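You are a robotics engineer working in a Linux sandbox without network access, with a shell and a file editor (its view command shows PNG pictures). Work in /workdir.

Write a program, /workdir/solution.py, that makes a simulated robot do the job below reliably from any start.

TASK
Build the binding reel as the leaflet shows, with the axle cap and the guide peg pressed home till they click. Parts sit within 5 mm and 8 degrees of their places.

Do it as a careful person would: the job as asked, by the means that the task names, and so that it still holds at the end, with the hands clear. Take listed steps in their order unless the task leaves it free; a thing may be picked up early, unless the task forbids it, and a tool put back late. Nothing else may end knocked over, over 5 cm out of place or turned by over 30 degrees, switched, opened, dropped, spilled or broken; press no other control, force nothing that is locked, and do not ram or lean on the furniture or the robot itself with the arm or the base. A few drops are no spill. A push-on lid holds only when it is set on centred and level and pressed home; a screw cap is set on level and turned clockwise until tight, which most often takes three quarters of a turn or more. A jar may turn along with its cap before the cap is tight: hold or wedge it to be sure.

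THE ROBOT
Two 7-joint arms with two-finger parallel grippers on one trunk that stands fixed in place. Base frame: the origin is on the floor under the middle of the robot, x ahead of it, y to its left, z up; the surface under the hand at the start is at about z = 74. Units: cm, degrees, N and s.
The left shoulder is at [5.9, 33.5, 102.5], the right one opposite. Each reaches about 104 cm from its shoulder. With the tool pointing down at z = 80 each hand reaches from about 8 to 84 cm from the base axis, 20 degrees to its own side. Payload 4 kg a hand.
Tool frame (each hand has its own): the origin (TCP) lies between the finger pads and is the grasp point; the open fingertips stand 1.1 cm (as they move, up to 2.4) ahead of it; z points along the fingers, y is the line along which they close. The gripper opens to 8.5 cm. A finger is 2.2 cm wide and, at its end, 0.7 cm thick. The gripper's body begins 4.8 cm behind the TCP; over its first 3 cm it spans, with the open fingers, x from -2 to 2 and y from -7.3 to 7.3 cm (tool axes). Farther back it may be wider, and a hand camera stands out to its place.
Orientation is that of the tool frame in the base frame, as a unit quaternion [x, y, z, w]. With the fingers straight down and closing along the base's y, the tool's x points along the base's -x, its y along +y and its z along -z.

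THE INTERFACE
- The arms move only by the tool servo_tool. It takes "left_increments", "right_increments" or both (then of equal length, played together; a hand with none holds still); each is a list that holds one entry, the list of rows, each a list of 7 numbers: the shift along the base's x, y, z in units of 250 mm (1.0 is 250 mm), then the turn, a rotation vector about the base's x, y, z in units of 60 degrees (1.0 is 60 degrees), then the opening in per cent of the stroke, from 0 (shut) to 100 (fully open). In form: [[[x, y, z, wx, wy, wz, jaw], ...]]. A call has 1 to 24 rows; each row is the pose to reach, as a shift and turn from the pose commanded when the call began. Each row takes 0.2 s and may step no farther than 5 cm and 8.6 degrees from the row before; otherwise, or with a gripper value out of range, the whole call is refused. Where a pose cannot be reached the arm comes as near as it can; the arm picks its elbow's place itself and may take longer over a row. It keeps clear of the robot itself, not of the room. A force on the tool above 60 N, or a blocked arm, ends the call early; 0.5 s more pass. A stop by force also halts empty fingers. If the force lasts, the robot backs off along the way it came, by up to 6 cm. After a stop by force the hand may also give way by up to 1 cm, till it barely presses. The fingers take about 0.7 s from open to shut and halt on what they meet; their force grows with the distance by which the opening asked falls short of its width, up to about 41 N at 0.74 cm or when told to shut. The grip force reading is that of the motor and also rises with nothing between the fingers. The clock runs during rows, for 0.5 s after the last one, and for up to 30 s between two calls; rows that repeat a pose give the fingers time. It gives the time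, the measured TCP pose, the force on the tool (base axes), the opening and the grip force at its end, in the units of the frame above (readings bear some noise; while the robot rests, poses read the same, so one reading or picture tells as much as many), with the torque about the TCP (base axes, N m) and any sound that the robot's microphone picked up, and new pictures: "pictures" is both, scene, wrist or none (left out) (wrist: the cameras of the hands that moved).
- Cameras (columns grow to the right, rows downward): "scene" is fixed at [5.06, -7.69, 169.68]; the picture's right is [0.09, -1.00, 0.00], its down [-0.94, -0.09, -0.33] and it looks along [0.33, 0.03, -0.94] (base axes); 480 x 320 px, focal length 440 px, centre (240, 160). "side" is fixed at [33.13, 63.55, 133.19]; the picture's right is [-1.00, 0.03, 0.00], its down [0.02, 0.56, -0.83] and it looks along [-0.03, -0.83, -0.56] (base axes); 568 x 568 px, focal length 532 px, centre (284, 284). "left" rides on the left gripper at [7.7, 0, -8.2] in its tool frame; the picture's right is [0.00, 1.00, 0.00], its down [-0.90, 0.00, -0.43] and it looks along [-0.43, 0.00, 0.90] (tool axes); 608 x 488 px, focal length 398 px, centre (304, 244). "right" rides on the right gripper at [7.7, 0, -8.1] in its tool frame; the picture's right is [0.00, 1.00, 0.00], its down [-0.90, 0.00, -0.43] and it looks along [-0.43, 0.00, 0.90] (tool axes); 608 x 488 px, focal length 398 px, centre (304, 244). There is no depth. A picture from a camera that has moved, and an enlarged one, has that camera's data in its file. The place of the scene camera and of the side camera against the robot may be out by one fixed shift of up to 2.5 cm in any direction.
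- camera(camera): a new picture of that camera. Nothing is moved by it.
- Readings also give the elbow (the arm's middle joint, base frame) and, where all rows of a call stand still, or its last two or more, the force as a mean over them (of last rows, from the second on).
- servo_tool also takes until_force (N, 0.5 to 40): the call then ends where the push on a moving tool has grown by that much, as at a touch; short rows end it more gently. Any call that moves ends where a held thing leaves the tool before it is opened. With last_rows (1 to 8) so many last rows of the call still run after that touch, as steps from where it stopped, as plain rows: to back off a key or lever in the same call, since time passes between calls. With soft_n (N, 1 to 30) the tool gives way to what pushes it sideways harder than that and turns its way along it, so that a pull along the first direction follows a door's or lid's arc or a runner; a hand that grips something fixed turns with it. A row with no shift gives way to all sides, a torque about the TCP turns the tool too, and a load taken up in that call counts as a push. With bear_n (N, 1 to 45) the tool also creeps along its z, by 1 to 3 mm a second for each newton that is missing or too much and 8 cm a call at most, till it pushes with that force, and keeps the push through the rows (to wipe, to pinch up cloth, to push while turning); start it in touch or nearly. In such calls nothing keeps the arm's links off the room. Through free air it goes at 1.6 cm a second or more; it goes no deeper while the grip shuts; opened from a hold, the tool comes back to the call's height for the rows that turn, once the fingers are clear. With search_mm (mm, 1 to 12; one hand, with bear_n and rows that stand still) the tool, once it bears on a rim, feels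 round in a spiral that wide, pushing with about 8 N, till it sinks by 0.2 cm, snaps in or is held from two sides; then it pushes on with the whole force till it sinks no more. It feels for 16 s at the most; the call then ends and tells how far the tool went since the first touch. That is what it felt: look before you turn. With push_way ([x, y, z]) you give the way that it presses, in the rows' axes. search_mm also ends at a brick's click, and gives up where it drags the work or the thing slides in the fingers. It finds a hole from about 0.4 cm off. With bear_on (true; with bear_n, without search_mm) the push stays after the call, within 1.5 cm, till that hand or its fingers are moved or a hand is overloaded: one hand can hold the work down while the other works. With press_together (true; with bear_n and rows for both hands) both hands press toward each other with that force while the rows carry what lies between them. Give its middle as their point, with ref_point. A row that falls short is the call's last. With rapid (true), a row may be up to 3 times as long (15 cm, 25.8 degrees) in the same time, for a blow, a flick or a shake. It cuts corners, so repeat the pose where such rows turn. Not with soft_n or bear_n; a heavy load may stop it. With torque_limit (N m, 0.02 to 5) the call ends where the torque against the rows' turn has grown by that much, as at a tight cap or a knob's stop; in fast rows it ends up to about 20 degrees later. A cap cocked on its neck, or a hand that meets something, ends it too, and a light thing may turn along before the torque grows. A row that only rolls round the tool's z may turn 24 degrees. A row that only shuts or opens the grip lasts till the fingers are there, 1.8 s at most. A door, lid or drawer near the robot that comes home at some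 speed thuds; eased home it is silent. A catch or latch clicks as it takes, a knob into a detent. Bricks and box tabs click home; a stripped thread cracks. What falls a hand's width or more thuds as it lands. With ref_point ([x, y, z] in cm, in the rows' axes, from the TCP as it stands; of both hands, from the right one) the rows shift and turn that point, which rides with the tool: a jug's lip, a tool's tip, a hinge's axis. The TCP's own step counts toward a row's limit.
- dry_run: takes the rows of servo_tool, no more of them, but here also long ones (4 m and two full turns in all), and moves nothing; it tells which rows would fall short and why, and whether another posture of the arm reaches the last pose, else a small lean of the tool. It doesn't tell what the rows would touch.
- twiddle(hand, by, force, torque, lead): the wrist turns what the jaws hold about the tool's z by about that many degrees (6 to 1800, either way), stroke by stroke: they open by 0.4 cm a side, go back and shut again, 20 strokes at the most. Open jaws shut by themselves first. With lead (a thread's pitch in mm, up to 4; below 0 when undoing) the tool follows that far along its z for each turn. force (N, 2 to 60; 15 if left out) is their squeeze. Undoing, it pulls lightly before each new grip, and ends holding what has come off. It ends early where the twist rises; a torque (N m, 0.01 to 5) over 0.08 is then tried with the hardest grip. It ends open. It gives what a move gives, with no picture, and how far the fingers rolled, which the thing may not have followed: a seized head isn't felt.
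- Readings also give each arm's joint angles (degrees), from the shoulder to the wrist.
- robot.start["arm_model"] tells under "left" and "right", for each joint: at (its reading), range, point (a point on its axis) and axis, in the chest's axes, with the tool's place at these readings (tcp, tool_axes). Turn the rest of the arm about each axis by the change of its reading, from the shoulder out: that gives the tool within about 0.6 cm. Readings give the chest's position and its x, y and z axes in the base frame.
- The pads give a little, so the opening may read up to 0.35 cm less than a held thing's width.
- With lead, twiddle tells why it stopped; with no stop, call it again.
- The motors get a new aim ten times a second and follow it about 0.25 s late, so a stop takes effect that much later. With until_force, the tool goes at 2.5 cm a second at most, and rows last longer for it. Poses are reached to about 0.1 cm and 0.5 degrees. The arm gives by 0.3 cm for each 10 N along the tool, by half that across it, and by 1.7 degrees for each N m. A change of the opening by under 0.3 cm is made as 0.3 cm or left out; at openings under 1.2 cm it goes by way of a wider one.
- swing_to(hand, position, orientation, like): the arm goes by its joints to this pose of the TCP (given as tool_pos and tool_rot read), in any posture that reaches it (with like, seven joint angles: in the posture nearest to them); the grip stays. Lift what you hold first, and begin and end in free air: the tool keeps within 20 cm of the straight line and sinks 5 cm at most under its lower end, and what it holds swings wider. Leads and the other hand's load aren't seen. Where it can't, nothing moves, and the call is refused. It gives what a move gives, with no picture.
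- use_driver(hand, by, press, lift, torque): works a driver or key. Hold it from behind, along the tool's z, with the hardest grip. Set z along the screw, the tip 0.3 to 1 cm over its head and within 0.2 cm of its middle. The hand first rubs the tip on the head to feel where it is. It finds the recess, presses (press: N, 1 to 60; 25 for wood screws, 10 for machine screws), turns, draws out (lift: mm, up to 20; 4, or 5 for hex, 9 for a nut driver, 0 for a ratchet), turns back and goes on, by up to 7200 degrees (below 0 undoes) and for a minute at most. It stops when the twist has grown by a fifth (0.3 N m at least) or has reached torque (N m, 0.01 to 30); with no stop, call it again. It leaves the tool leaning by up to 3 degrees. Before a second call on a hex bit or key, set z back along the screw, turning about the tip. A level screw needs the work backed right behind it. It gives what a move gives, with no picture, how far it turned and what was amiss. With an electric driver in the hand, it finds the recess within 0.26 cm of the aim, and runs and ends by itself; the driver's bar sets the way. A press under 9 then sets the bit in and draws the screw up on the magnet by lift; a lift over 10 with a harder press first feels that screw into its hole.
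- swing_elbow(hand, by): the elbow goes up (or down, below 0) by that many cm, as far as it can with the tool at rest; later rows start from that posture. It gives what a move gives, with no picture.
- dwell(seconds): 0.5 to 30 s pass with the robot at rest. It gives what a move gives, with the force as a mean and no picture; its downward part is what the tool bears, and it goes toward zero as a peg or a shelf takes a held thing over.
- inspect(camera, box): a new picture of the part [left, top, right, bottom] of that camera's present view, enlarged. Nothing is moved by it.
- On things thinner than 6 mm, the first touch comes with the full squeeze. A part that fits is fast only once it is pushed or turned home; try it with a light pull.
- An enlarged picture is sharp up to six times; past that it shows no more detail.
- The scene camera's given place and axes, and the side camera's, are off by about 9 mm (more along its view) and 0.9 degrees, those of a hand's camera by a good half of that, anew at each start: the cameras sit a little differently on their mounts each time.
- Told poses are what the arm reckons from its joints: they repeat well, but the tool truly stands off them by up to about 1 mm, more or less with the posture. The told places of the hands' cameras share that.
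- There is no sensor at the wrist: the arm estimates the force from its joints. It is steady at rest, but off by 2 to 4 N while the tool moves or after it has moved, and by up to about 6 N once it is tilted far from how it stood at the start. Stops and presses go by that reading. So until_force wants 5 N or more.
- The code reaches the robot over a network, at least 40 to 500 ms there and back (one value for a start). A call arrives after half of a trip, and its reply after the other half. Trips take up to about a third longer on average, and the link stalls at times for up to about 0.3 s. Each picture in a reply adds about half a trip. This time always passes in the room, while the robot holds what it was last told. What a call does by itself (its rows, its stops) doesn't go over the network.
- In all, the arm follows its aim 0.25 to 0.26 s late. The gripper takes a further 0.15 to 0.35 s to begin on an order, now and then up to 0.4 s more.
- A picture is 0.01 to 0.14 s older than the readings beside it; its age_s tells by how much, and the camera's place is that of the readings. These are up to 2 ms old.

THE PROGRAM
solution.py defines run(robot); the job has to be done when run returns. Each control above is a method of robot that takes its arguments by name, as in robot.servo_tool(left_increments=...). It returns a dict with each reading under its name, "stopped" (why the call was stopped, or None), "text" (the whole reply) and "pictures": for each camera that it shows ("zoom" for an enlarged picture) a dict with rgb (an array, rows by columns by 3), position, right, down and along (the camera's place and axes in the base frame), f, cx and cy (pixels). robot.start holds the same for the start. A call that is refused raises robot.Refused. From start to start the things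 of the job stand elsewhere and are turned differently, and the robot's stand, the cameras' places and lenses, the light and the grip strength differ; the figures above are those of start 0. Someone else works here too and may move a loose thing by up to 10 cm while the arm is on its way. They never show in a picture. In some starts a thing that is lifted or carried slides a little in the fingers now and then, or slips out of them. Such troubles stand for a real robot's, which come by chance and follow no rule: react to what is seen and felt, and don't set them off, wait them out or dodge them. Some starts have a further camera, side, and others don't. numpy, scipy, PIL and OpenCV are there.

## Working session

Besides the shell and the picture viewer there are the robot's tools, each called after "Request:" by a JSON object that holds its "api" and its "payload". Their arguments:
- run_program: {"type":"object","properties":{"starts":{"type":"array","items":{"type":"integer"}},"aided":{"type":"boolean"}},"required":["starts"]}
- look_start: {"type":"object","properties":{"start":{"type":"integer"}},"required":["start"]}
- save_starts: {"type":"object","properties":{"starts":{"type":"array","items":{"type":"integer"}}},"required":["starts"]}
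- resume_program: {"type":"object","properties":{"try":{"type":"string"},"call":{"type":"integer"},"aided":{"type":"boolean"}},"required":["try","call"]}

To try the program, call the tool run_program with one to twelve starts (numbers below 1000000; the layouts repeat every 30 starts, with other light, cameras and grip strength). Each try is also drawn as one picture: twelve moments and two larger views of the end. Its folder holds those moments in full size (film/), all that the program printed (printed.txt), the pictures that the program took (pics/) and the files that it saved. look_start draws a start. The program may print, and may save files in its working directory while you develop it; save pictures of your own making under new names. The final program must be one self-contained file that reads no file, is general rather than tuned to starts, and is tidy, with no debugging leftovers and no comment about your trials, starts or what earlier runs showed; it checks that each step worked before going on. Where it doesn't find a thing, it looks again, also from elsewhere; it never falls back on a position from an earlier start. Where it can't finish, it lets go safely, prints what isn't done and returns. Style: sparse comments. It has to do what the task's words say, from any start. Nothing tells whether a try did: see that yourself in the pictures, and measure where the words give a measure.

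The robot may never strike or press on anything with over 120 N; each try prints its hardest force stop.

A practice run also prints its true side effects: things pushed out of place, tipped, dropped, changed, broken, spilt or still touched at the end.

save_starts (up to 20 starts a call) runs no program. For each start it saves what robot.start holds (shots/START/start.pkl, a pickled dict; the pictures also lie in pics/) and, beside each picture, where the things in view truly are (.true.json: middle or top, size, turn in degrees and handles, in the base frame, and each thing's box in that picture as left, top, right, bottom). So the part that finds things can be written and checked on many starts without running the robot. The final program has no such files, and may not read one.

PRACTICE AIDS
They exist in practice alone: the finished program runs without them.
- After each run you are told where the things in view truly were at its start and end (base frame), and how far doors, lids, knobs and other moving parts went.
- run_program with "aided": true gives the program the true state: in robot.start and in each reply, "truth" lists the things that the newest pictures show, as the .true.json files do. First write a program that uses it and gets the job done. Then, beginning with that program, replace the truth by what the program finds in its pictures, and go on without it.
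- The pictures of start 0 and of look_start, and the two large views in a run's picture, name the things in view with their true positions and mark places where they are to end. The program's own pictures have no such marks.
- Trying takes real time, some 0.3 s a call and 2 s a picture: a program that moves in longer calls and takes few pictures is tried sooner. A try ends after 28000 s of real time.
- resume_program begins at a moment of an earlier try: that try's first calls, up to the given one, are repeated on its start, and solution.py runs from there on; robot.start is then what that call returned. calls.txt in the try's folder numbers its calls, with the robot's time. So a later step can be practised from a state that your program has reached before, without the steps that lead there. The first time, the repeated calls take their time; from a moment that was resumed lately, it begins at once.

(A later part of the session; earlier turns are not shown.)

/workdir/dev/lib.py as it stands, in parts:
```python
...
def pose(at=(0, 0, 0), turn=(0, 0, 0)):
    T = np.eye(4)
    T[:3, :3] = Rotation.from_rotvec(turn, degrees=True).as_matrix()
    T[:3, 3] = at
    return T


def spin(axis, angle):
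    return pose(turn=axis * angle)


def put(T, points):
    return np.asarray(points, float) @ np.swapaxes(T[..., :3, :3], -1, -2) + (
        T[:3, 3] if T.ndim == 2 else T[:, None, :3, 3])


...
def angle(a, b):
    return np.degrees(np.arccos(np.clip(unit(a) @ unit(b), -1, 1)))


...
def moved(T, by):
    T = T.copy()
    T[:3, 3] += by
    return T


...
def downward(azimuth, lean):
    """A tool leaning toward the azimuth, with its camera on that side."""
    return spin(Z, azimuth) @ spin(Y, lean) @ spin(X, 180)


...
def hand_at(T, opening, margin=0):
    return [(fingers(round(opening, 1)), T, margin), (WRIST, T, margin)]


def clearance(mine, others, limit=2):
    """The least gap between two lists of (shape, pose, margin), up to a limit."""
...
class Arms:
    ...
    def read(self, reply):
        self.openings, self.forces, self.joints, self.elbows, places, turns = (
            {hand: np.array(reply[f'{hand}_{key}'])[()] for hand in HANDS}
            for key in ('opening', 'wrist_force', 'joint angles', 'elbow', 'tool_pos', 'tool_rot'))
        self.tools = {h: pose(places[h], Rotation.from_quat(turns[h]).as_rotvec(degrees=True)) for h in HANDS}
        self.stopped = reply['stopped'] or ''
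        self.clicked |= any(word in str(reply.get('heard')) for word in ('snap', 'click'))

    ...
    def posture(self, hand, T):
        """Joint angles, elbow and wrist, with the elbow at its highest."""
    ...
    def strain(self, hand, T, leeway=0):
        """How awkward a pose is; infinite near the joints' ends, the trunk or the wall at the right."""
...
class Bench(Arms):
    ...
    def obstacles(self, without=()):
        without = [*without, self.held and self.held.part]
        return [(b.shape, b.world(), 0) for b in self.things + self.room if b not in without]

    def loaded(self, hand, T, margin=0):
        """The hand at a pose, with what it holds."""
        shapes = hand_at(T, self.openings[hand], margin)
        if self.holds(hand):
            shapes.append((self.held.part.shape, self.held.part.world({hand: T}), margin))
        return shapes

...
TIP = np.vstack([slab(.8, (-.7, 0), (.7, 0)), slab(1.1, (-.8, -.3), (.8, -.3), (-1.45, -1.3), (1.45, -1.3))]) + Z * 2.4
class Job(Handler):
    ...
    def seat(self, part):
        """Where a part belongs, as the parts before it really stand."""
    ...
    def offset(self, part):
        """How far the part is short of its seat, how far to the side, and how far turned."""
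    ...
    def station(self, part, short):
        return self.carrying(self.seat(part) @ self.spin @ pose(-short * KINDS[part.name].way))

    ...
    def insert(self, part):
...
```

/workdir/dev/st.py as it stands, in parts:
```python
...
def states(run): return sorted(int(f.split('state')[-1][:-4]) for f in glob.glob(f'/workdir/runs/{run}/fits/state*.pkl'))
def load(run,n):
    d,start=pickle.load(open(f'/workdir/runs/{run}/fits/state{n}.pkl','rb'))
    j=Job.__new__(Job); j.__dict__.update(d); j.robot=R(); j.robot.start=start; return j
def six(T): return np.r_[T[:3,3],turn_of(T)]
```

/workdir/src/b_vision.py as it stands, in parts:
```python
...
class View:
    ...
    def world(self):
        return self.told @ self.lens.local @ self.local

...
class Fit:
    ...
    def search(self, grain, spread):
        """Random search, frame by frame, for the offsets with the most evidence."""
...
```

```bash
cd /workdir; cat dev/build.py dev/wrap.py dev/st.py dev/mock.py dev/mockall.sh dev/tr.sh dev/fm.py dev/stub.py; cat solution.py; ls runs | tail -30
```

```text
import glob,sys
src=''.join(open(f).read() for f in sorted(glob.glob('/workdir/src/*.py')))
open('/workdir/dev/lib.py','w').write(src)
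if 'final' in sys.argv: open('/workdir/solution.py','w').write(src)
"""dev wrapper: logs calls, fits and overlays. Output -> trace.txt, fits/*.jpg, log.pkl"""
import sys,os,time,pickle,traceback,glob
sys.path.insert(0,'/workdir/dev')
import lib
from lib import *
np.set_printoptions(precision=2,suppress=True,linewidth=200)
def six(T): return np.r_[T[:3,3],turn_of(T)]
class Log:
    def __init__(s,robot):
        s._r=robot; s.start=robot.start; s.Refused=robot.Refused; s.n=0; s.t=0; s.truth={}; s.hook=None
    def __getattr__(s,n):
        def f(**k):
            if s.hook: k=s.hook(n,k) or k
            s.n+=1
            r=getattr(s._r,n)(**k); s.t=r.get('t',s.t); s.last=r
            if n=='dry_run' and 'would fall' in r['text']: say('   dry:',r['text'][:140])
            if r.get('truth'): s.truth=r['truth']
            if r.get('stopped'): say('   stop:',r['stopped'][:110])
            if r.get('heard'): say('   heard:',r['heard'])
            if 'search_mm' in k: say('   search:',r['text'][:200].replace('\n',' | '))
            return r
        return f
F=None; ROB=None; JOB=None; DEPTH=0; NFIT=0
def say(*a):
    print('%4d %6.1f'%(ROB.n,ROB.t),' '*DEPTH,*a,file=F,flush=True)
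def overlay(fit):
    ims=[]
    for v in fit.views:
        uv=fit.outline(v,9999)[0]; im=v.rgb.copy()
        for p in uv: cv2.circle(im,tuple((p*16).round().astype(int)),9,(255,0,255),-1,cv2.LINE_AA,4)
        ims.append(cv2.resize(im,(608,488)))
    while len(ims)>2 and len(ims)%4: ims.append(ims[0]*0)
    return np.hstack(ims) if len(ims)<=2 else cv2.resize(np.vstack([np.hstack(ims[i:i+4]) for i in range(0,len(ims),4)]),None,fx=.6,fy=.6,interpolation=cv2.INTER_AREA)
def short(a):
    if isinstance(a,Body): return a.name
    if isinstance(a,np.ndarray) and a.shape==(4,4):
        L=inv(JOB.board.local)@a; return 'P%s lean%.0f cam%.0f'%(L[:3,3].round(1),angle(a[:3,2],-Z),yaw_of(L))
    if isinstance(a,Plan): return 'plan(%s c%.1f w%.1f)'%(a.hand,a.grip.cost,a.grip.width)
    if isinstance(a,(float,np.floating)): return '%.2f'%a
    if isinstance(a,tuple): return '('+' '.join(map(short,a))+')'
    if isinstance(a,list) or callable(a) or isinstance(a,np.ndarray) and a.size>3: return '.'
    return str(a)
def trace(cls,name,enter=True):
    old=getattr(cls,name)
    def f(self,*a,**k):
        global DEPTH
        t=time.process_time()
        if enter: say(name,*map(short,a))
        DEPTH+=1
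        try: r=old(self,*a,**k)
        finally: DEPTH-=1
        if r is not None or not enter: say(name,*(() if enter else map(short,a)),'->',short(r),'cpu%.1f'%(time.process_time()-t))
        return r
    setattr(cls,name,f)
def patch():
    run0=Fit.run
    def frun(self,*a,**k):
        global NFIT
        pre=[f.local for f in self.frames]
        r=run0(self,*a,**k); NFIT+=1
        q=' '.join('%s:%.2f/%.0f'%(b.name[:7],self.quality[b],self.extent[b]) for b in self.shown if self.extent[b]>0)
        mv=' '.join('%s%s'%(getattr(f,'name','lens')[:6],(x*s).round(2)) for f,x,s in zip(self.frames,self.x,self.slack) if not isinstance(f,View) and (abs(x*s)[:3].max()>.12 or abs(x*s)[3:].max()>1.2))
        say('fit#%d'%NFIT,q,'|',mv)
        cv2.imwrite('fits/%03d.jpg'%NFIT,overlay(self)[...,::-1],[1,88])
        return r
    Fit.run=frun
    for n in ('survey','mount','fetch','take','insert','watch','align','advance','secure','push_home','snap','release','set_base','park','hunt_stand','reach_for','brace','free_hands','find','review','set_down','put_back','carry'):
        if hasattr(Job,n): trace(Job,n)
    for n in ('measure','plan','find_board','refit','grip_is_good','trace'): trace(Job,n,False)
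    tr0=Job.travel
    def travel(self,hand,goal,*a):
        t=time.process_time(); t0=ROB.t
        try: tr0(self,hand,goal,*a)
        finally: say('travel',hand,short(goal),'j',self.joints[hand].round().astype(int),'elbow y %.0f'%(self.elbows[hand][1]-self.board.local[1,3]),'%.0fs cpu%.1f'%(ROB.t-t0,time.process_time()-t))
    Job.travel=travel
    sv0=Job.servo
    def servo(self,paths,**o):
        sv0(self,paths,**o)
        if sys._getframe(1).f_code.co_name=='snap' or o:
            B=inv(self.base.world(self.tools)) if self.things else np.eye(4)
            say('  servo',o,*['%s %s F%s'%(h[0],put(B,self.tools[h][:3,3]),(B[:3,:3]@self.forces[h]).round(0)) for h in paths])
    Job.servo=servo
    sj0=Job.set_jaw
    def set_jaw(self,hand,o):
        c=abs(self.jaws[hand]-o)>.05; sj0(self,hand,o)
        if c and self.openings[hand]>o+.3: say('  jaw',hand,'%.2f -> %.2f'%(o,self.openings[hand]))
    Job.set_jaw=set_jaw
    st0=Job.settle
    def settle(self,hand,goal,point,way,within):
        seq=[]; c0=self.call
        def call(n,**k):
            c0(n,**k); now=self.tools[hand]; seq.append('%s/%.1f'%(((put(now,point)-put(goal,point))*100).round().astype(int),apart(now,goal)[1]))
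        self.call=call
        try: st0(self,hand,goal,point,way,within)
        finally: del self.call; say('  settle',len(seq),seq[-1:])
    Job.settle=settle
    fo0=Job.follow
    def follow(self,hand,path,**o):
        j0=self.joints[hand]
        try: return fo0(self,hand,path,**o)
        except Trouble:
            if 'fell short' not in str(sys.exc_info()[1]): raise
            say('follow failed: from',j0,'to',short(path[-1]),self.posture(hand,path[-1])[0].round(),'at',short(self.tools[hand]),self.joints[hand],'other',short(self.tools[OTHER[hand]]))
            if os.environ.get('DRY',1):
                k=int(np.argmin([sum(apart(T,self.tools[hand])) for T in path])); rest=path[k:k+12]; now=self.tools[hand]
                r=ROB.dry_run(**{hand+'_increments':[[np.r_[(T-now)[:3,3]/25,turn_of(T@inv(now))/60,0].tolist() for T in rest]]}); say('dry',{a:b for a,b in r.items() if a!='text'},r['text'][:500])
            raise
    Job.follow=follow
    def keep(self):
        if os.path.isdir('fits'): pickle.dump(({k:v for k,v in self.__dict__.items() if k!='robot'},ROB.start),open('fits/state%d.pkl'%ROB.n,'wb'))
    for n in ('mount','free_hands'):
        def g(self,*a,_f=getattr(Job,n),**k):
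            keep(self); return _f(self,*a,**k)
        setattr(Job,n,g)
    fi0=Job.find
    def find(self,part,*a):
        try: fi0(self,part,*a)
        finally:
            T=part.world(); say('found',part.name,self.middle(part).round(2),'x',T[:3,0].round(2),'z',T[:3,2].round(2),'| truth',[(t['centre'],t['yaw'],t['tilt']) for t in (ROB.truth or []) if t['name'].endswith(part.name)])
    Job.find=find
    init0=Job.__init__
    def init(self,robot):
        global JOB
        JOB=self; init0(self,robot)
    Job.__init__=init
    ti=Trouble.__init__
    def tinit(self,*a):
        Exception.__init__(self,*a); say('!!',type(self).__name__,*a)
    Trouble.__init__=tinit
def drops(plan):
    """plan: {index in order: share of the onward way}: the fingers let go there, once"""
    def extra(w):
        tr=Job.travel
        def travel(self,hand,goal,*a):
            k=self.order.index(self.held.part) if a and self.held.part in self.order else None
            if k in plan:
                up,on=self.route(hand,goal) or ([],[]); share=plan.pop(k)
                self.follow(hand,up+on[:int(round(share*len(on)))]); say('INJECT drop',self.held.part.name,short(self.held.part.world(self.tools)))
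                ROB.servo_tool(**{hand+'_increments':[[[0]*6+[min(100,(self.held.grip.width+1.2)/.085)]]]})
                self.servo({hand:[self.tools[hand]]})
            tr(self,hand,goal,*a)
        Job.travel=travel
    return extra
def main(robot,extra=None,state=None,upto=8):
    global F,ROB
    os.makedirs('fits',exist_ok=True); F=open('trace.txt','w'); ROB=Log(robot); patch()
    if extra: extra(sys.modules[__name__])
    if state:
        run,n=state; d,ROB.start=pickle.load(open(glob.glob(f'/workdir/runs/{run}*/fits/state{n}.pkl')[0],'rb')); ROB.n=n
        def build(self):
            self.__dict__.update(d); self.read(robot.start); self.assemble()
        Job.build=build
    m0=Job.mount
    def mount(self,part):
        if len(self.done)>=upto: raise SystemExit
        m0(self,part)
    Job.mount=mount
    t=time.time()
    try: lib.run(ROB)
    except SystemExit: pass
    except Exception: say(traceback.format_exc()); print(traceback.format_exc()[-600:])
    print('calls',ROB.n,'t %.0f'%ROB.t,'real %.0f'%(time.time()-t),'cpu %.0f'%time.process_time(),'done',len(JOB.done))
def start_number(robot):
    """dev only: which of the saved starts this is"""
    for f in glob.glob('/workdir/shots/*/start.pkl'):
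        if pickle.load(open(f,'rb'))['left_tool_pos']==robot.start['left_tool_pos']: return int(f.split('/')[-2])
"""load(run,n) -> Job from a checkpoint, with a stand-in robot"""
import sys,glob,pickle
sys.path.insert(0,'/workdir/dev')
from lib import *
import lib
np.set_printoptions(precision=2,suppress=True,linewidth=200)
class R:
    class Refused(Exception): pass
    def dry_run(s,**k): return {'text':''}
def states(run): return sorted(int(f.split('state')[-1][:-4]) for f in glob.glob(f'/workdir/runs/{run}/fits/state*.pkl'))
def load(run,n):
    d,start=pickle.load(open(f'/workdir/runs/{run}/fits/state{n}.pkl','rb'))
    j=Job.__new__(Job); j.__dict__.update(d); j.robot=R(); j.robot.start=start; return j
def six(T): return np.r_[T[:3,3],turn_of(T)]
"""kinematic mock with perfect vision, for testing the planners"""
import sys,pickle,subprocess,time,json,glob,traceback,os
subprocess.run([sys.executable,'/workdir/dev/build.py'])
sys.path.insert(0,'/workdir/dev')
import lib, wrap
from lib import *
HOLD={k:v[0][:2] for k,v in PACKING.items()}
def truth(s):
    T={}
    for f in glob.glob(f'/workdir/shots/{s}/pics/*.true.json'):
        d=json.load(open(f)); d=d if isinstance(d,list) else d.get('things',d)
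        for x in d: T[x['name']]=x
    return T
class Mock:
    class Refused(Exception): pass
    def __init__(s,n):
        s.start=pickle.load(open(f'/workdir/shots/{n}/start.pkl','rb')); s.st=dict(s.start); s.T=truth(n); s.job=None; s.width={}
    def put(s,h,T):
        j=s.job; q,e,w=j.posture(h,T)
        s.st.update({h+'_tool_pos':T[:3,3].tolist(),h+'_tool_rot':Rotation.from_matrix(T[:3,:3]).as_quat().tolist(),h+'_joint angles':q,h+'_elbow':e})
    def servo_tool(s,**k):
        for h in HANDS:
            if h+'_increments' in k:
                rows=np.array(k[h+'_increments'][0]); assert len(rows)<=24
                P=[pose()]+[pose(r[:3]*25,r[3:6]*60) for r in rows]
                for a,b in zip(P,P[1:]): d=apart(a,b); assert d[0]<=5 and d[1]<=8.6,d
                r=rows[-1]; now=s.job.tools[h]; T=pose(turn=r[3:6]*60)@now; T[:3,3]=now[:3,3]+r[:3]*25; s.put(h,T)
                s.st[h+'_opening']=max(r[6]*.085,s.width.get(h,0)); s.st['t']+=.2*len(rows)+.5
        s.st['heard']='snap' if sys._getframe(4).f_code.co_name=='snap' or sys._getframe(5).f_code.co_name=='snap' else None
        return dict(s.st)
    def swing_to(s,hand,position,orientation,like):
        s.put(hand,pose(position,Rotation.from_quat(orientation).as_rotvec(degrees=True))); return dict(s.st)
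    def dry_run(s,**k): return {'text':'ok'}
    def swing_elbow(s,**k): return dict(s.st)
    dwell=swing_elbow
    def camera(s,camera): return {'pictures':{camera:s.start['pictures'][camera]}}
    def inspect(s,camera,box): return s.camera(camera)
def install():
    def frun(self,*a,**k):
        self.quality={b:1. for b in self.shown}; self.extent={b:99. for b in self.shown}; self.score=1; return self
    Fit.run=frun
    def fb(self,views):
        T=M.T; d=np.array(T['upright holder']['centre'])-T['disc holder']['centre']; yaw=np.degrees(np.arctan2(d[1],d[0]))
        o=np.mean([np.array(T[k]['centre'])-put(spin(Z,yaw),[*v,0]) for k,v in HOLD.items() if k in T],0); o[2]=74.8
        self.board.local=pose(o,Z*yaw); x=T['reel base']; self.base.rest_on(self.board,pose((*x['centre'][:2],74.8),Z*x['yaw'])); return True
    Job.find_board=fb; Job.hunt_stand=lambda *a:True; Job.face_base=lambda *a:None
    t0=Job.take
    def take(self,part,plan):
        M.width[plan.hand]=plan.grip.width
        try: t0(self,part,plan)
        except Trouble: M.width[plan.hand]=0; raise
    Job.take=take
    d0=Job.draw_back
    def db(self,hand,grip): M.width[hand]=0; d0(self,hand,grip)
    Job.draw_back=db
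    s0=Job.snap
    def snap(self,part,hand,gap=0):
        s0(self,part,hand,gap); self.clicked=True
        if self.held: self.move(self.held.hand,self.station(part,0))
    Job.snap=snap
    i0=Job.__init__
    def init(self,robot): M.job=self; i0(self,robot)
    Job.__init__=init
    wrap.overlay=lambda fit: np.zeros((2,2,3),np.uint8); cv2.imwrite=lambda *a:0
    install.said=wrap.say
    wrap.say=lambda *a: None if str(a[0]).startswith('fit#') else install.said(*a)
    wrap.patch()
def play(n,tag=''):
    global M
    M=Mock(n); wrap.F=open(f'/tmp/mock{n}{tag}.txt','w'); wrap.ROB=wrap.Log(M); t=time.time()
    try: lib.run(wrap.ROB)
    except Exception: print(traceback.format_exc()[-900:])
    print(n,'board',M.job.board.local[:2,3].round(),'done',len(M.job.done),'t %.0f'%M.st['t'],'real %.0f'%(time.time()-t),flush=True)
if __name__=='__main__':
    install()
    for n in sys.argv[1:]: play(int(n))
cd /workdir; export OMP_NUM_THREADS=1 OPENBLAS_NUM_THREADS=1; (python3 dev/mock.py $(seq 0 14) > /tmp/a.txt 2>&1 &  sleep 2; python3 dev/mock.py $(seq 15 29) > /tmp/b.txt 2>&1; wait); cat /tmp/a.txt /tmp/b.txt | cut -c1-150 | grep -v "done 8"; grep -h "plan .*->" /tmp/mock?.txt /tmp/mock??.txt | awk '{print $4,$(NF-3),$(NF-2),$(NF-1)}' | sort | uniq -c;  grep -c park /tmp/mock?.txt | tr '\n' ' '
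#!/bin/bash
# tr.sh run start-pattern [n] : trace without repeated fits
f=$(ls -d /workdir/runs/$1*|head -1)/trace.txt
sed -n "/${2:-mount}/,\$p" $f | grep -v -e " dry: " -e " settle " | awk '{ if ($3 ~ /^fit#/) {last=$0; next} if (last!="") print last; last=""; print }' | sed 's/  */ /g; s/ cpu[0-9.]*//' | cut -c1-${4:-170} | head -${3:-60}
"""fm.py run n n n -> /tmp/m.png of fit overlays"""
import sys,cv2,glob,numpy as np
d=glob.glob(f'/workdir/runs/{sys.argv[1]}*')[0]
ims=[cv2.imread(f'{d}/fits/{int(n):03d}.jpg') for n in sys.argv[2:]]
w=max(i.shape[1] for i in ims)
cv2.imwrite('/tmp/m.png',np.vstack([np.pad(i,((0,0),(0,w-i.shape[1]),(0,0))) for i in ims]))
import sys; sys.path.insert(0,'/workdir/dev')
import wrap
def run(robot): wrap.main(robot)
import sys; sys.path.insert(0,'/workdir/dev')
import wrap
from lib import *
def extra(w):
    c0=Job.call
    def call(self,name,**k):
        c0(self,name,**k)
        h='right'
        if 'right_increments' in k or k.get('hand')==h:
            q,e,_=self.posture(h,self.tools[h]); w.say('   J',name[:9],self.joints[h].round().astype(int),q.round().astype(int),(self.elbows[h]-e).round(),w.short(self.tools[h]),w.ROB.last['text'][:90].replace('\n','|') if name!='servo_tool' else '')
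    Job.call=call
    f0=Job.follow
    def follow(self,hand,path,**o):
        if hand=='right' and not o:
            for i in range(0,len(path),3): f0(self,hand,path[i:i+3])
            return True
        return f0(self,hand,path,**o)
    Job.follow=follow
    def carry(self,goal): raise SystemExit
    Job.carry=carry
def run(robot): wrap.main(robot,extra,('025_start11',642))
013_start2
014_start2
015_start2
016_start4
017_start1
018_start1
019_start1
020_start1
020_start4
021_start4
022_start1
022_start4
023_start1
024_start0
024_start16
024_start2
024_start3
024_start5
024_start6
024_start7
024_start8
025_start10
025_start11
025_start13
025_start14
025_start15
025_start5
025_start6
025_start9
026_start11
```

```bash
cd /workdir; python3 dev/build.py final; wc -l solution.py; python3 -c "import ast;ast.parse(open('solution.py').read())"; cat runs/026_start11/trace.txt | grep " J " | cut -c1-200 | head -40
```

```text
1702 solution.py
 653  981.0        J servo_too [ 30  20  11 108 -24  46 -77] [ 23  20   0 107 -19  45 -83] [-1.  2. -0.] P[12.5  3.7 18.1] lean16 cam18 
 654  982.8        J servo_too [ 36  16   9 109 -16  42 -75] [ 30  16   0 109 -12  42 -80] [-1.  1.  0.] P[ 9.9  2.1 20.2] lean16 cam33 
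 655  984.4        J servo_too [ 43  13   7 110  -6  40 -73] [ 38  13   0 109  -3  40 -77] [-0.  1.  0.] P[ 7.6  0.5 22.2] lean18 cam49 
 656  986.0        J servo_too [ 49  10   5 112   5  37 -72] [ 46  10   0 111   8  37 -75] [-0.  0.  0.] P[ 5.3 -1.1 24.2] lean22 cam64 
 657  990.9        J servo_too [  -9   29  -85  111   58   56 -108] [ 52   7   0 112  16  36 -71] [16. -8. -5.] P[ 3.1 -2.6 26.3] lean27 cam79 
 658  992.2        J swing_elb [  -9   29  -85  111   58   56 -108] [ 52   7   0 112  16  36 -71] [16. -8. -5.] P[ 3.1 -2.6 26.3] lean27 cam79 t: 992.2|left_tool_pos: [32.33, 19.3, 78.7]|left_tool_rot
 659  994.6        J servo_too [  -4   48 -104  111   75   81 -117] [ 54   7   0 112  19  36 -70] [ 28.  -7. -13.] P[ 2.1 -3.3 26.9] lean29 cam84 
 660  995.9        J swing_elb [  -4   48 -104  111   75   81 -117] [ 54   7   0 112  19  35 -70] [ 28.  -7. -13.] P[ 2.1 -3.2 26.9] lean29 cam84 t: 995.9|left_tool_pos: [32.34, 19.3, 78.7]|left_tool_
```

Request:
{"api": "run_program", "payload": {"starts": [0]}}

```text
start 0: the program ran to its end; ended at 475 s after 447 calls; force stops 0; side effects: none; picture: runs/027_start0/film.png
truly, at the start (base frame, cm): reel base middle [41.6, -2.7, 76.1], turned -179.0 degrees; reel upright middle [44.8, -25.1, 80.8], turned -93.0 degrees; reel upright middle [44.6, -30.7, 80.8], turned -93.0 degrees; crank axle middle [28.8, -25.7, 79.0], turned -90.0 degrees; reel disc middle [46.7, 17.1, 79.6], turned 7.0 degrees; reel disc middle [46.5, 13.1, 79.6], turned 7.0 degrees; coral binding roll middle [30.7, 18.8, 78.3], turned 65.0 degrees; axle cap middle [30.4, 10.8, 76.8], turned 166.0 degrees; guide peg middle [27.9, -1.1, 79.0], turned -93.0 degrees; disc holder middle [46.6, 15.1, 76.1],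 turned -93.0 degrees; roll rest middle [30.6, 14.8, 75.3], turned -93.0 degrees; upright holder middle [44.7, -27.9, 75.6], turned -93.0 degrees; binding reel leaflet middle [68.1, 4.9, 87.3], turned -87.0 degrees; axle rest middle [28.8, -24.2, 78.0], turned -93.0 degrees; blue project board middle [37.2, -5.5, 74.4], turned -93.0 degrees; peg holder middle [27.9, -1.1, 75.8], turned -93.0 degrees
truly, at the end (base frame, cm): reel base middle [42.2, -6.7, 76.1], turned -93.0 degrees; reel upright middle [42.1, -8.7, 81.0], turned -93.0 degrees; reel upright middle [41.8, -14.2, 81.0], turned -93.0 degrees; crank axle middle [42.1, -10.4, 82.7], turned 169.0 degrees; reel disc middle [42.4, -3.9, 84.5], turned 177.0 degrees; reel disc middle [42.2, -7.7, 84.5], turned -3.0 degrees; coral binding roll middle [42.3, -5.8, 84.5], turned 176.0 degrees; axle cap middle [42.5, -2.4, 84.5], turned 0.0 degrees; guide peg middle [36.7, -1.9, 79.6], turned -93.0 degrees; upright holder middle [44.7, -27.9, 75.6], turned -93.0 degrees; axle rest middle [28.8, -24.2, 78.0], turned -93.0 degrees; roll rest middle [30.6, 14.8, 75.3], turned -93.0 degrees; disc holder middle [46.6, 15.1, 76.1], turned -93.0 degrees; peg holder middle [27.9, -1.1, 75.8], turned -93.0 degrees; blue project board middle [37.2, -5.5, 74.4], turned -93.0 degrees; binding reel leaflet middle [68.1, 4.9, 87.3], turned -87.0 degrees
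```

```bash
cd /workdir; python3 -c "
import pickle,numpy as np
s=pickle.load(open('shots/11/start.pkl','rb'))
for h in ('left','right'):
    m=s['arm_model'][h]; print(h,m['range'],m['at']); print(np.array(m['point']).round(1).tolist(), m['tcp'])
print(s['chest position'])
"; grep -h "travel" runs/02[45]*/trace.txt | grep -o "travel [a-z]* .* j \[.*\]" | sed 's/P\[.*cam[-0-9]*//' | python3 -c "
import sys,re,numpy as np
R={'left':[],'right':[]}
for l in sys.stdin:
    h=l.split()[1]; R[h].append([int(x) for x in re.findall(r'-?\d+',l)])
for h,v in R.items():
    v=np.array(v); print(h,len(v),v.min(0),v.max(0)); print(v[np.argsort(-v[:,0])[:8]]); print(v[np.argsort(-abs(v[:,2]))[:8]]); print(v[np.argsort(v[:,1])[:5]])
"
```

```text
left [[-175.0, 175.0], [-126.0, 126.0], [-175.0, 175.0], [2.0, 145.0], [-175.0, 175.0], [-117.0, 117.0], [-175.0, 175.0]] [-32.75, 26.27, -62.73, 86.41, 23.59, 81.52, 148.94]
[[6.0, 33.0, -12.8], [5.7, 33.4, 0.0], [13.2, 39.0, 18.9], [20.8, 43.5, 38.0], [38.2, 32.4, 35.2], [47.1, 27.0, 33.6], [47.2, 27.0, 16.9]] [47.2, 27.03, 2.69]
right [[-175.0, 175.0], [-126.0, 126.0], [-175.0, 175.0], [2.0, 145.0], [-175.0, 175.0], [-117.0, 117.0], [-175.0, 175.0]] [8.46, 22.15, -31.45, 81.87, 11.57, 79.21, 139.84]
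[[6.0, -33.0, -12.8], [6.1, -33.5, 0.0], [14.0, -33.0, 19.5], [21.5, -31.3, 39.1], [36.7, -17.6, 35.3], [44.7, -10.9, 33.3], [44.7, -10.9, 16.6]] [44.66, -10.9, 2.38]
[-0.01, -0.01, 102.5]
left 219 [-154  -47 -140   50  -59   30  -95] [ 55  62  28 133  48  91 120]
[[ 55  21  -3 106   1  53 -11]
 [ 49  32   0  98   1  50  -2]
 [ 48  22  -1 105   1  53  14]
 [ 48  46   8  67   6  57 -47]
 [ 47  32  22 106 -38  43 -89]
 [ 47  32   8  90  -5  58 -35]
 [ 47  46   6  66   6  58 -45]
 [ 46  60   2  53  -2  67 -44]]
[[-142  -45 -140   92  -45   74  106]
 [-154  -34 -138  110  -38   67  120]
 [-121  -38 -130   94  -31   64    0]
 [-135  -32 -129   94  -27   67   13]
 [-145  -41 -113  114  -42   78  -38]
 [-112  -47 -109   93  -46   74   11]
 [-130  -41 -107   94  -40   76   30]
 [-117  -43  -89  132  -59   74  -28]]
[[-112  -47 -109   93  -46   74   11]
 [-142  -45 -140   92  -45   74  106]
 [-117  -43  -89  132  -59   74  -28]
 [-145  -41 -113  114  -42   78  -38]
 [-130  -41 -107   94  -40   76   30]]
right 226 [ -31    8  -47   49  -82   26 -133] [ 74  57  54 123  30  83  91]
[[  74   52   54   78  -20   76 -108]
 [  73   57   53   86  -21   67 -106]
 [  44   28   -1  103    0   49 -133]
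 [  43   37   16   95  -25   47  -14]
 [  41   36   26  106  -61   49  -65]
 [  40   47  -14   66   11   68   37]
 [  39   28   -8   75    4   76  -47]
 [  36   36   11  100  -38   42    2]]
[[  74   52   54   78  -20   76 -108]
 [  73   57   53   86  -21   67 -106]
 [ -31   25  -47  106   21   59   63]
 [ -23   26  -47  104   22   59   54]
 [  -2   31  -43  107   26   52   35]
 [   6   34  -42  101   27   55   29]
 [ -14   42  -41   76   28   72   63]
 [ -10   44  -40   81   30   66   57]]
[[ 27   8   0 104   1  67 -28]
 [ 16   8  14 116 -19  59 -72]
 [ 15  13 -15 115   3  53  48]
 [ 18  15  11 107 -20  60 -77]
 [  9  15  23 123 -24  56 -65]]
```

```bash
cd /workdir; for f in runs/02[45]*/trace.txt; do grep -n "travel" $f | python3 -c "
import sys,re
prev={}
for l in sys.stdin:
    m=re.search(r'travel (\w+) .* j \[(.*?)\]',l)
    if not m: continue
    j=[int(x) for x in m.group(2).split()]
    if j[1]<9 or abs(j[2])>45: print('$f'[5:17],re.sub(' +',' ',l.strip())[:130],'prev',prev.get(m.group(1)))
    prev[m.group(1)]=j
"; done | head -50
```

```text
024_start0/t 37: 31 53.1 travel right P[10.9 0.7 26.6] lean1 cam93 j [ 27 8 0 104 1 67 -28] elbow y -25 1s cpu0.0 prev None
024_start0/t 38: 35 57.2 travel right P[17.3 0.4 21.8] lean15 cam13 j [ 16 8 14 116 -19 59 -72] elbow y -26 4s cpu0.0 prev [27, 8, 0, 104, 1, 67, -28]
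024_start0/t 66: 65 105.8 travel right P[19.2 8.5 18.8] lean0 cam180 j [-23 26 -47 104 22 59 54] elbow y -35 4s cpu0.0 prev [19, 36, -16, 110, 17, 36, -48]
024_start0/t 103: 109 142.4 travel right P[24.8 8.5 18.8] lean0 cam180 j [-31 25 -47 106 21 59 63] elbow y -37 2s cpu0.0 prev [6, 34, -42, 101, 27, 55, 29]
025_start11/ 460: 338 469.0 travel right P[ 6.1 4.6 13.4] lean22 cam6 j [ 74 52 54 78 -20 76 -108] elbow y -4 8s cpu0.2 prev [21, 34, -18, 94, 12, 54, 47]
025_start11/ 474: 360 499.3 travel right P[10.4 5.2 14.2] lean62 cam0 j [ 73 57 53 86 -21 67 -106] elbow y -2 2s cpu0.2 prev [74, 52, 54, 78, -20, 76, -108]
025_start11/ 629: 491 694.7 travel left P[-19.1 8.4 19.4] lean0 cam90 j [-135 -32 -129 94 -27 67 13] elbow y 13 3s cpu0.1 prev [13, 19, -20, 107, 8, 55, 43]
025_start11/ 644: 505 721.5 travel left P[-6.1 5.1 15.3] lean0 cam90 j [-121 -38 -130 94 -31 64 0] elbow y 7 6s cpu0.2 prev [-135, -32, -129, 94, -27, 67, 13]
025_start11/ 672: 527 760.9 travel left P[-26.6 -5.2 12.6] lean21 cam-176 j [-145 -41 -113 114 -42 78 -38] elbow y 13 6s cpu0.1 prev [-121, -38, -130, 94, -31, 64, 0]
025_start11/ 740: 564 837.1 travel left P[-21.2 -1.1 11.8] lean21 cam9 j [-154 -34 -138 110 -38 67 120] elbow y 18 8s cpu0.1 prev [-145, -41, -113, 114, -42, 78, -38]
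025_start11/ 755: 576 859.2 travel left P[-7.4 5.3 10.4] lean21 cam4 j [-142 -45 -140 92 -45 74 106] elbow y 10 6s cpu0.3 prev [-154, -34, -138, 110, -38, 67, 120]
025_start11/ 786: 599 898.5 travel left P[-23. 8.4 19.8] lean0 cam90 j [-130 -41 -107 94 -40 76 30] elbow y 8 6s cpu0.0 prev [-142, -45, -140, 92, -45, 74, 106]
025_start11/ 801: 610 917.0 travel left P[-6. 5.1 15.6] lean0 cam90 j [-112 -47 -109 93 -46 74 11] elbow y 1 6s cpu0.3 prev [-130, -41, -107, 94, -40, 76, 30]
025_start11/ 832: 646 968.7 travel left P[-18.9 -8.5 12.4] lean15 cam180 j [-117 -43 -89 132 -59 74 -28] elbow y 4 6s cpu0.1 prev [-112, -47, -109, 93, -46, 74, 11]
025_start13/ 972: 690 992.2 travel left P[-2. -2.5 14.7] lean8 cam-90 j [ 25 46 -48 83 40 74 101] elbow y 27 23s cpu2.0 prev [32, 56, -40, 79, 43, 75, 91]
025_start13/ 1122: 789 1107.1 travel left P[-2.1 -2.4 14.7] lean7 cam-91 j [ 24 46 -49 82 39 74 102] elbow y 27 26s cpu2.7 prev [25, 52, -44, 90, 46, 62, 96]
025_start13/ 1256: 875 1220.3 travel left P[ 0.3 -2.4 14.2] lean19 cam-85 j [ 34 55 -47 67 44 91 95] elbow y 20 24s cpu2.7 prev [24, 52, -44, 90, 45, 62, 97]
```

```bash
cd /workdir; cp dev/stub.py solution.py; grep -n -e "!!" -e "mount" -e INJECT -e found runs/025_start9/trace.txt | sed 's/  */ /g' | cut -c1-190 | head -50; python3 -c "
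import sys; sys.path.insert(0,'dev')
from st import *
print(states('025_start9'),states('025_start13'))"
```

```text
44: 36 58.6 mount upright
60: 51 90.8 INJECT drop upright P[13.9 7.3 3.8] lean180 cam0
61: 53 93.1 !! Trouble the upright slipped from the fingers
112: 78 130.9 found upright [60.56 -5.52 80.54] x [ 0.01 -1. 0.02] z [-0.01 0.02 1. ] | truth [([60.6, -5.4, 80.4], -90.0, 0), ([62.0, -16.3, 80.8], -89.0, 0)]
113: 78 130.9 mount upright
153: 112 172.0 mount upright
168: 122 184.8 INJECT drop upright P[12.2 5.8 4.2] lean180 cam0
169: 124 187.2 !! Trouble the upright slipped from the fingers
220: 145 213.9 found upright [59.01 -3.68 80.53] x [-0.02 1. -0.01] z [-0. 0.01 1. ] | truth [([58.1, 5.5, 81.0], -89.0, 0), ([59.1, -3.7, 80.4], -89.0, 0)]
221: 145 213.9 mount upright
263: 180 252.4 mount axle
278: 195 276.8 INJECT drop axle P[11.8 -1.1 12.2] lean172 cam0
279: 197 279.2 !! Trouble the axle slipped from the fingers
340: 229 313.9 found axle [ 53.57 -12.05 75.77] x [ 0.31 -0.95 0.06] z [0.95 0.31 0.06] | truth [([53.6, -12.0, 75.6], 19.0, 92)]
341: 229 313.9 mount axle
363: 251 351.1 !! Trouble the axle slipped from the fingers
424: 282 386.7 found axle [ 52.67 -11.64 75.72] x [ 0.2 -0.98 0.05] z [0.98 0.21 0.04] | truth [([52.8, -11.6, 75.6], 12.0, 92)]
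425: 282 386.7 mount axle
515: 366 479.6 mount disc
590: 433 535.2 mount roll
625: 460 566.0 !! Trouble the axle cannot be reached for a push
671: 487 578.0 mount roll
692: 495 588.8 !! Trouble the axle cannot be reached for a push
748: 523 632.3 found roll [45.01 32.2 78.55] x [-0.01 1. -0. ] z [-0.14 -0.01 -0.99] | truth [([45.2, 32.4, 78.3], 89.0, 90)]
749: 523 632.3 mount roll
778: 546 659.7 !! Trouble the axle cannot be reached for a push
824: 573 668.5 mount roll
845: 582 681.2 !! Trouble the axle cannot be reached for a push
901: 609 723.7 found roll [45.21 32.65 78.73] x [ 0. 1. -0.] z [-0.04 -0. -1. ] | truth [([45.2, 32.7, 78.4], 180.0, 90)]
902: 609 723.7 mount roll
934: 628 747.8 !! Trouble the axle cannot be reached for a push
991: 666 758.3 mount roll
1012: 676 773.6 !! Trouble the axle cannot be reached for a push
1068: 703 814.1 found roll [45.17 32.9 78.73] x [-0.01 1. -0. ] z [0.3 0.01 0.95] | truth [([45.1, 32.9, 78.4], -179.0, 90)]
1069: 703 814.1 mount roll
1098: 725 841.1 !! Trouble the axle cannot be reached for a push
1144: 752 850.7 mount roll
1165: 761 863.2 !! Trouble the axle cannot be reached for a push
[36, 53, 78, 112, 124, 145, 180, 197, 229, 251, 282, 366, 433, 460, 487, 495, 523, 546, 573, 582, 609, 628, 666, 676, 703, 725, 752, 761] [36, 47, 69, 103, 128, 229, 281, 298, 321, 357, 396, 413, 438, 459, 479, 565, 579, 602, 643, 668, 709, 720, 731, 755, 808, 819, 829, 854, 895, 905, 911]
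```

```bash
cd /workdir; cat > /tmp/e.py <<'E'
import sys; sys.path.insert(0,'dev')
from st import *
j=load('025_start9',460)
print('board',six(j.board.local),'wall',j.wall,'base',six(j.base.local))
axle=j.order[2]; part=j.order[4]
print('axle',six(inv(j.base.world())@axle.world()), j.offset(axle))
way,stroke=j.way(axle),max(j.offset(axle)[0],0)
visits=[j.station(part,0),j.station(part,0)@pose(-Z*7)]
print('left',six(inv(j.base.world())@visits[0]),angle(visits[0][:3,2],-Z))
point=axle.world()[:3,3]+j.seat(axle)[:3,:3]@(X*13.55)
heading=np.degrees(np.arctan2(-way[1],-way[0]))
itself=[(axle.shape,axle.world(),0)]
things=j.obstacles([axle])+[item for T in visits for item in j.loaded('left',T,1.5)]
for lean,roll,tilt in product((10,20,28,45),range(0,360,90),(0,15,-15)):
    T=spin(way,tilt)@downward(heading,lean)@spin(Z,roll)
    ahead=put(T,TIP)@way
    T=moved(T,point-put(T,TIP[ahead>ahead.max()-.02].mean(0)))
    print(lean,roll,tilt,'%.1f %.2f %.2f'%(j.strain('right',T),clearance(hand_at(moved(T,-way*.8),0),itself,.6),min(clearance(hand_at(moved(T,way*d),0),things,2.5) for d in (-2,0,stroke))),j.posture('right',T)[0].round())
E
python3 /tmp/e.py
```

```text
board [ 53.     8.32  74.91   0.     0.   -88.98] wall -35.253652341534014 base [ 0.93  4.96  0.    0.    0.   -0.18]
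axle [ -5.66  -0.01   9.78 -99.24   0.09  -0.07] (np.float64(-1.1101894514227375), np.float64(0.050931601869057354), np.float64(0.09591812048805391))
left [ -1.17   0.01  10.42   0.61 164.15  -0.08] 15.851716242379721
10 0 0 0.2 0.60 -0.20 [  27.   46.    0.   71.  -11.   59. -111.]
10 0 15 0.3 0.60 -0.20 [  24.   58.    0.   48.  -15.   84. -111.]
10 0 -15 0.4 0.60 -0.20 [  31.   39.    0.   90.   -2.   34. -117.]
10 90 0 3.0 0.60 -0.20 [ 27.  47.   0.  72. -11.  57. 160.]
10 90 15 3.0 0.60 -0.20 [ 24.  58.   0.  50. -15.  82. 159.]
10 90 -15 2.2 0.60 -0.20 [ 31.  40.   0.  90.  -3.  33. 154.]
10 180 0 0.0 0.60 -0.20 [ 27.  46.   0.  71. -11.  59.  69.]
10 180 15 0.1 0.60 -0.20 [ 24.  58.   0.  48. -15.  84.  69.]
10 180 -15 0.1 0.60 -0.20 [31. 39.  0. 90. -2. 34. 63.]
10 270 0 0.0 0.60 -0.20 [ 27.  47.   0.  72. -11.  57. -20.]
10 270 15 0.1 0.60 -0.20 [ 24.  58.   0.  50. -15.  82. -21.]
10 270 -15 0.1 0.60 -0.20 [ 31.  40.   0.  90.  -3.  33. -26.]
20 0 0 0.2 0.60 -0.20 [ 22.  45.   0.  78. -24.  53. -97.]
20 0 15 0.3 0.60 -0.20 [  19.   55.    0.   57.  -24.   76. -103.]
20 0 -15 0.4 0.60 -0.20 [ 25.  38.   0.  95. -27.  28. -90.]
20 90 0 inf 0.60 -0.20 [ 22.  46.   0.  78. -24.  51. 174.]
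20 90 15 inf 0.60 -0.20 [ 19.  56.   0.  59. -25.  75. 167.]
20 90 -15 inf 0.60 -0.20 [  25.   39.    0.   95.  -28.   27. -178.]
20 180 0 0.2 0.60 -0.20 [ 22.  45.   0.  78. -24.  53.  83.]
20 180 15 0.2 0.60 -0.20 [ 19.  55.   0.  57. -24.  76.  77.]
20 180 -15 0.4 0.60 -0.20 [ 25.  38.   0.  95. -27.  28.  90.]
20 270 0 0.2 0.60 -0.20 [ 22.  46.   0.  78. -24.  51.  -6.]
20 270 15 0.2 0.60 -0.20 [ 19.  56.   0.  59. -25.  75. -13.]
20 270 -15 0.4 0.60 -0.20 [ 25.  39.   0.  95. -28.  27.   2.]
28 0 0 0.3 0.60 -0.20 [ 18.  45.   0.  82. -36.  50. -84.]
28 0 15 0.4 0.60 -0.20 [ 16.  54.   0.  63. -33.  72. -96.]
28 0 -15 0.5 0.60 -0.20 [ 20.  39.   0.  98. -50.  29. -64.]
28 90 0 inf 0.60 -0.20 [  18.   46.    0.   82.  -36.   49. -173.]
28 90 15 inf 0.60 -0.20 [ 16.  55.   0.  65. -33.  71. 175.]
28 90 -15 2.4 0.60 -0.20 [  20.   40.    0.   98.  -51.   28. -153.]
28 180 0 0.3 0.60 -0.20 [ 18.  45.   0.  82. -36.  50.  96.]
28 180 15 0.4 0.60 -0.20 [ 16.  54.   0.  63. -33.  72.  84.]
28 180 -15 0.8 0.60 -0.20 [ 20.  39.   0.  98. -50.  29. 116.]
28 270 0 0.3 0.60 -0.20 [ 18.  46.   0.  82. -36.  49.   7.]
28 270 15 0.4 0.60 -0.20 [ 16.  55.   0.  65. -33.  71.  -5.]
28 270 -15 0.5 0.60 -0.20 [ 20.  40.   0.  98. -51.  28.  27.]
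45 0 0 0.8 0.60 -0.20 [ 10.  49.   0.  88. -60.  54. -57.]
45 0 15 0.9 0.60 -0.20 [  9.  55.   0.  74. -51.  69. -77.]
45 0 -15 0.9 0.60 -0.20 [ 11.  44.   0. 101. -78.  43. -29.]
45 90 0 2.3 0.60 -0.20 [  10.   48.    0.   88.  -60.   54. -148.]
45 90 15 inf 0.60 -0.20 [   9.   55.    0.   74.  -51.   69. -167.]
45 90 -15 1.2 0.60 -0.20 [  11.   44.    0.  101.  -78.   43. -119.]
45 180 0 1.3 0.60 -0.20 [ 10.  49.   0.  88. -60.  54. 123.]
45 180 15 1.0 0.60 -0.20 [  9.  55.   0.  74. -51.  69. 103.]
45 180 -15 2.7 0.60 -0.20 [ 11.  44.   0. 101. -78.  43. 151.]
45 270 0 0.8 0.60 -0.20 [ 10.  48.   0.  88. -60.  54.  32.]
45 270 15 0.9 0.60 -0.20 [  9.  55.   0.  74. -51.  69.  13.]
45 270 -15 0.9 0.60 -0.20 [ 11.  44.   0. 101. -78.  43.  61.]
```

```bash
cd /workdir; sed -n '425,626p' runs/025_start9/trace.txt | grep -v -e " dry: " -e " settle " -e travel -e watch | sed 's/  */ /g; s/ cpu[0-9.]*//' | cut -c1-210 | grep -e axle -e measure -e servo -e stop | tail -75 | head -70
```

```text
 315 429.7 measure axle -> (12.97 0.20 0.83)
 319 431.6 fit#203 base:0.99/13 upright:0.96/8 upright:0.93/27 axle:0.73/52 | 
 319 431.6 measure axle -> (12.98 0.04 0.26)
 319 431.6 advance axle 11.40
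 320 434.4 servo {'until_force': 8} r [18.44 0.07 11.98] F[1. 1. 1.]
 321 435.3 servo {'until_force': 8} r [18.13 0.06 12.04] F[ 1. 1. -0.]
 323 435.3 fit#204 base:0.99/33 upright:0.93/17 upright:0.92/27 axle:0.75/50 | 
 323 435.3 measure axle 0.50 -> (11.41 0.17 0.90)
 323 435.3 align axle 7.50
 327 438.1 fit#205 base:0.99/44 upright:0.96/18 upright:0.95/40 axle:0.74/48 | 
 327 438.1 measure axle -> (7.53 0.18 0.39)
 337 444.6 fit#206 base:0.99/44 upright:0.95/18 upright:0.94/41 axle:0.71/47 | 
 337 444.6 measure axle -> (7.50 0.04 0.70)
 337 444.6 advance axle 5.80
 338 447.1 servo {'until_force': 8} r [13.21 0.01 12.11] F[5. 2. 0.]
 339 448.3 servo {'until_force': 8} r [12.27 -0.06 12.1 ] F[ 2. 1. -3.]
 341 448.3 fit#207 base:0.99/52 upright:0.93/17 upright:0.95/41 axle:0.71/45 | uprigh[ 0.03 -0. 0.02 -0. -2.35 -0.02] grip[ 0. -0.01 0.09 -0.53 1.5 0.1 ]
 341 448.3 measure axle 0.50 -> (5.94 0.17 2.51)
 341 448.3 advance axle 2.90
 342 450.9 servo {'until_force': 8} r [11.04 -0.05 12.07] F[ 3. 1. -2.]
 343 452.9 servo {'until_force': 8} r [ 9.23 -0.01 12.04] F[ 2. 1. -0.]
 345 452.9 fit#208 base:0.99/68 upright:0.99/30 upright:0.92/44 axle:0.68/44 | uprigh[-0.01 -0. 0.01 0.03 1.82 0.01] uprigh[ 0.03 0. 0.07 -0.1 -2.24 -0.02]
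 345 452.9 fit#209 base:0.99/68 upright:0.99/30 upright:0.93/44 axle:0.70/44 | uprigh[-0.01 -0. 0.01 0.03 1.81 0.02] uprigh[ 0.03 0. 0.07 -0.1 -2.24 -0.01] grip[-0. -0.02 -0.08 -1.72 -0.17 0.05]
 345 452.9 fit#210 base:0.99/68 upright:0.99/30 upright:0.93/44 axle:0.70/44 | uprigh[-0.01 -0. 0.01 0.02 1.81 0.01] uprigh[ 0.03 0. 0.07 -0.1 -2.24 -0.01] grip[-0. -0.02 -0.07 -1.63 -0.19 0.04]
 345 452.9 fit#211 base:0.99/68 upright:0.99/30 upright:0.92/44 axle:0.71/44 | uprigh[-0.01 -0. 0.01 0.02 1.81 0.01] uprigh[ 0.03 0. 0.07 -0.1 -2.24 -0.01] grip[-0. -0.02 -0.07 -1.58 -0.18 0.05]
 345 452.9 measure axle 0.50 -> (2.90 0.24 2.97)
 347 457.0 secure axle
 349 457.0 fit#212 base:0.99/70 upright:0.97/31 upright:0.94/43 axle:0.53/71 | uprigh[ 0.03 0.01 -0.18 -0.05 -0.02 -0.01] axle[ 0.35 -0.03 0.03 -6.76 0.31 0.85]
 349 457.0 fit#213 base:0.99/70 upright:0.97/31 upright:0.94/43 axle:0.56/69 | uprigh[ 0.02 0.01 -0.18 -0.06 0. -0.04] axle[ 0.48 -0.07 0.04 -9.13 0.35 1.71]
 349 457.0 fit#214 base:0.99/70 upright:0.97/31 upright:0.94/43 axle:0.57/69 | uprigh[ 0.02 0.01 -0.18 -0.06 0. -0.03] axle[ 0.48 -0.07 0.05 -9.04 0.36 1.71]
 349 457.0 fit#215 base:0.99/70 upright:0.97/31 upright:0.94/43 axle:0.57/69 | uprigh[ 0.02 0.01 -0.18 -0.06 0. -0.03] axle[ 0.48 -0.07 0.04 -9.1 0.35 1.7 ]
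 349 457.0 measure axle 0.10 -> (3.03 0.09 0.43)
 349 457.0 push_home axle
 349 457.0 reach_for . axle [-0.02 1. -0. ] 3.03
 355 469.9 servo {'until_force': 10} r [10.81 0.03 11.73] F[2. 0. 0.]
 356 471.1 servo {'until_force': 10} r [10.44 -0.06 11.72] F[3. 1. 1.]
 359 472.4 fit#216 base:0.99/73 upright:0.95/27 upright:0.95/34 axle:0.54/72 | axle[ 0.2 -0.02 0.02 -2.57 0.07 0.18]
 359 472.4 fit#217 base:0.99/73 upright:0.95/27 upright:0.95/34 axle:0.54/72 | axle[ 0.2 -0.03 0.04 -2.7 0.16 0.24]
 359 472.4 fit#218 base:0.99/73 upright:0.95/27 upright:0.95/34 axle:0.54/72 | axle[ 0.2 -0.03 0.04 -2.69 0.16 0.23]
 359 472.4 fit#219 base:0.99/73 upright:0.95/27 upright:0.95/34 axle:0.54/72 | axle[ 0.2 -0.03 0.04 -2.67 0.17 0.23]
 359 472.4 measure axle 0.10 -> (0.20 0.06 0.31)
 359 472.4 push_home axle
 359 472.4 reach_for . axle [-0.02 1. 0. ] 0.20
 363 478.3 servo {'until_force': 10} r [10.38 0.12 11.71] F[2. 0. 2.]
 366 479.6 fit#220 base:0.99/73 upright:0.93/27 upright:0.95/34 axle:0.57/70 | 
 366 479.6 fit#221 base:0.99/73 upright:0.93/27 upright:0.95/34 axle:0.57/70 | axle[ 0.11 -0.01 0.01 -1.6 0.12 -0.01]
 366 479.6 fit#222 base:0.99/73 upright:0.93/27 upright:0.95/34 axle:0.57/70 | axle[ 0.11 -0.01 0.01 -1.78 0.12 -0.02]
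 366 479.6 fit#223 base:0.99/73 upright:0.93/27 upright:0.95/34 axle:0.57/70 | 
 366 479.6 measure axle 0.10 -> (0.11 0.05 0.28)
 406 505.8 servo {'until_force': 9} l [-20.17 3.5 10.41] F[ 2. -1. 1.]
 417 516.9 fit#230 base:1.00/43 upright:0.90/25 axle:0.72/19 disc:0.91/60 | grip[ 0. 0.01 0.02 -0.96 -1.37 -0.4 ]
 417 516.9 measure disc 0.10 -> (7.98 0.06 1.70)
 420 519.1 fit#231 base:0.99/44 upright:0.94/35 axle:0.67/21 disc:0.93/55 | 
 420 519.1 measure disc -> (6.27 0.01 0.46)
 420 519.1 reach_for . axle [-0.02 1. -0. ] 0.10 .
 424 524.7 servo {'until_force': 8} r [11. 0.07 11.24] F[ 2. -0. 1.]
 425 526.9 servo {'until_force': 8} l [-3.91 0.12 15.25] F[ 1. -1. 0.]
 426 530.8 servo {'until_force': 8} l [ 1.19 0.08 15.23] F[ 1. -0. 1.]
 428 530.8 fit#232 base:1.00/39 upright:0.98/5 upright:0.96/28 axle:0.54/41 disc:1.00/17 | uprigh[ 0. 0. 0. -0.03 -1.42 0.37] axle[-0.65 -0. -0.01 2.47 0.34 0.02]
 428 530.8 measure disc 0.10 -> (-0.24 0.15 0.76)
 433 535.2 fit#233 base:0.97/40 upright:0.99/10 upright:0.96/22 axle:0.42/51 disc:0.95/31 | uprigh[-0. 0. -0.01 -0.05 -1.21 0.29] axle[-0.18 -0. -0.02 1.05 0.14 0.04]
 433 535.2 measure disc 0.10 -> (-0.11 0.13 0.44)
 440 546.2 servo {'until_force': 9} l [-25.34 -12.57 4.49] F[ 2. -1. 1.]
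 454 560.0 fit#240 base:0.75/59 axle:0.70/12 disc:0.96/33 roll:0.78/54 | axle[-0.3 0. -0.02 -1.22 0.13 0.01] grip[-0.15 -0.01 0.05 0.02 0.35 0.07]
 454 560.0 fit#241 base:0.94/59 axle:0.70/12 disc:0.95/34 roll:0.70/54 | axle[-0.27 0. -0.02 -1.38 0.17 0.01] grip[-0.14 -0.05 0.18 0. -0.23 0.1 ]
 454 560.0 fit#242 base:0.75/59 axle:0.70/12 disc:0.96/33 roll:0.78/54 | axle[-0.3 0. -0.02 -1.21 0.12 0.01] grip[-0.15 -0.03 0.05 0.03 0.36 0.08]
 454 560.0 fit#243 base:0.75/59 axle:0.70/12 disc:0.96/33 roll:0.78/54 | axle[-0.3 0. -0.02 -1.39 0.12 0.01] grip[-0.15 -0.03 0.05 0.03 0.36 0.08]
 454 560.0 measure roll 0.10 -> (7.43 0.29 0.77)
 460 566.0 fit#244 base:0.98/60 upright:0.96/13 axle:0.77/10 disc:0.95/34 roll:0.80/52 | 
 460 566.0 fit#245 base:0.98/61 upright:0.97/13 axle:0.76/10 disc:0.95/35 roll:0.78/52 | 
```

```bash
cd /workdir; python3 dev/fm.py 025_start9 220 232 233
```

```text
(no output)
```

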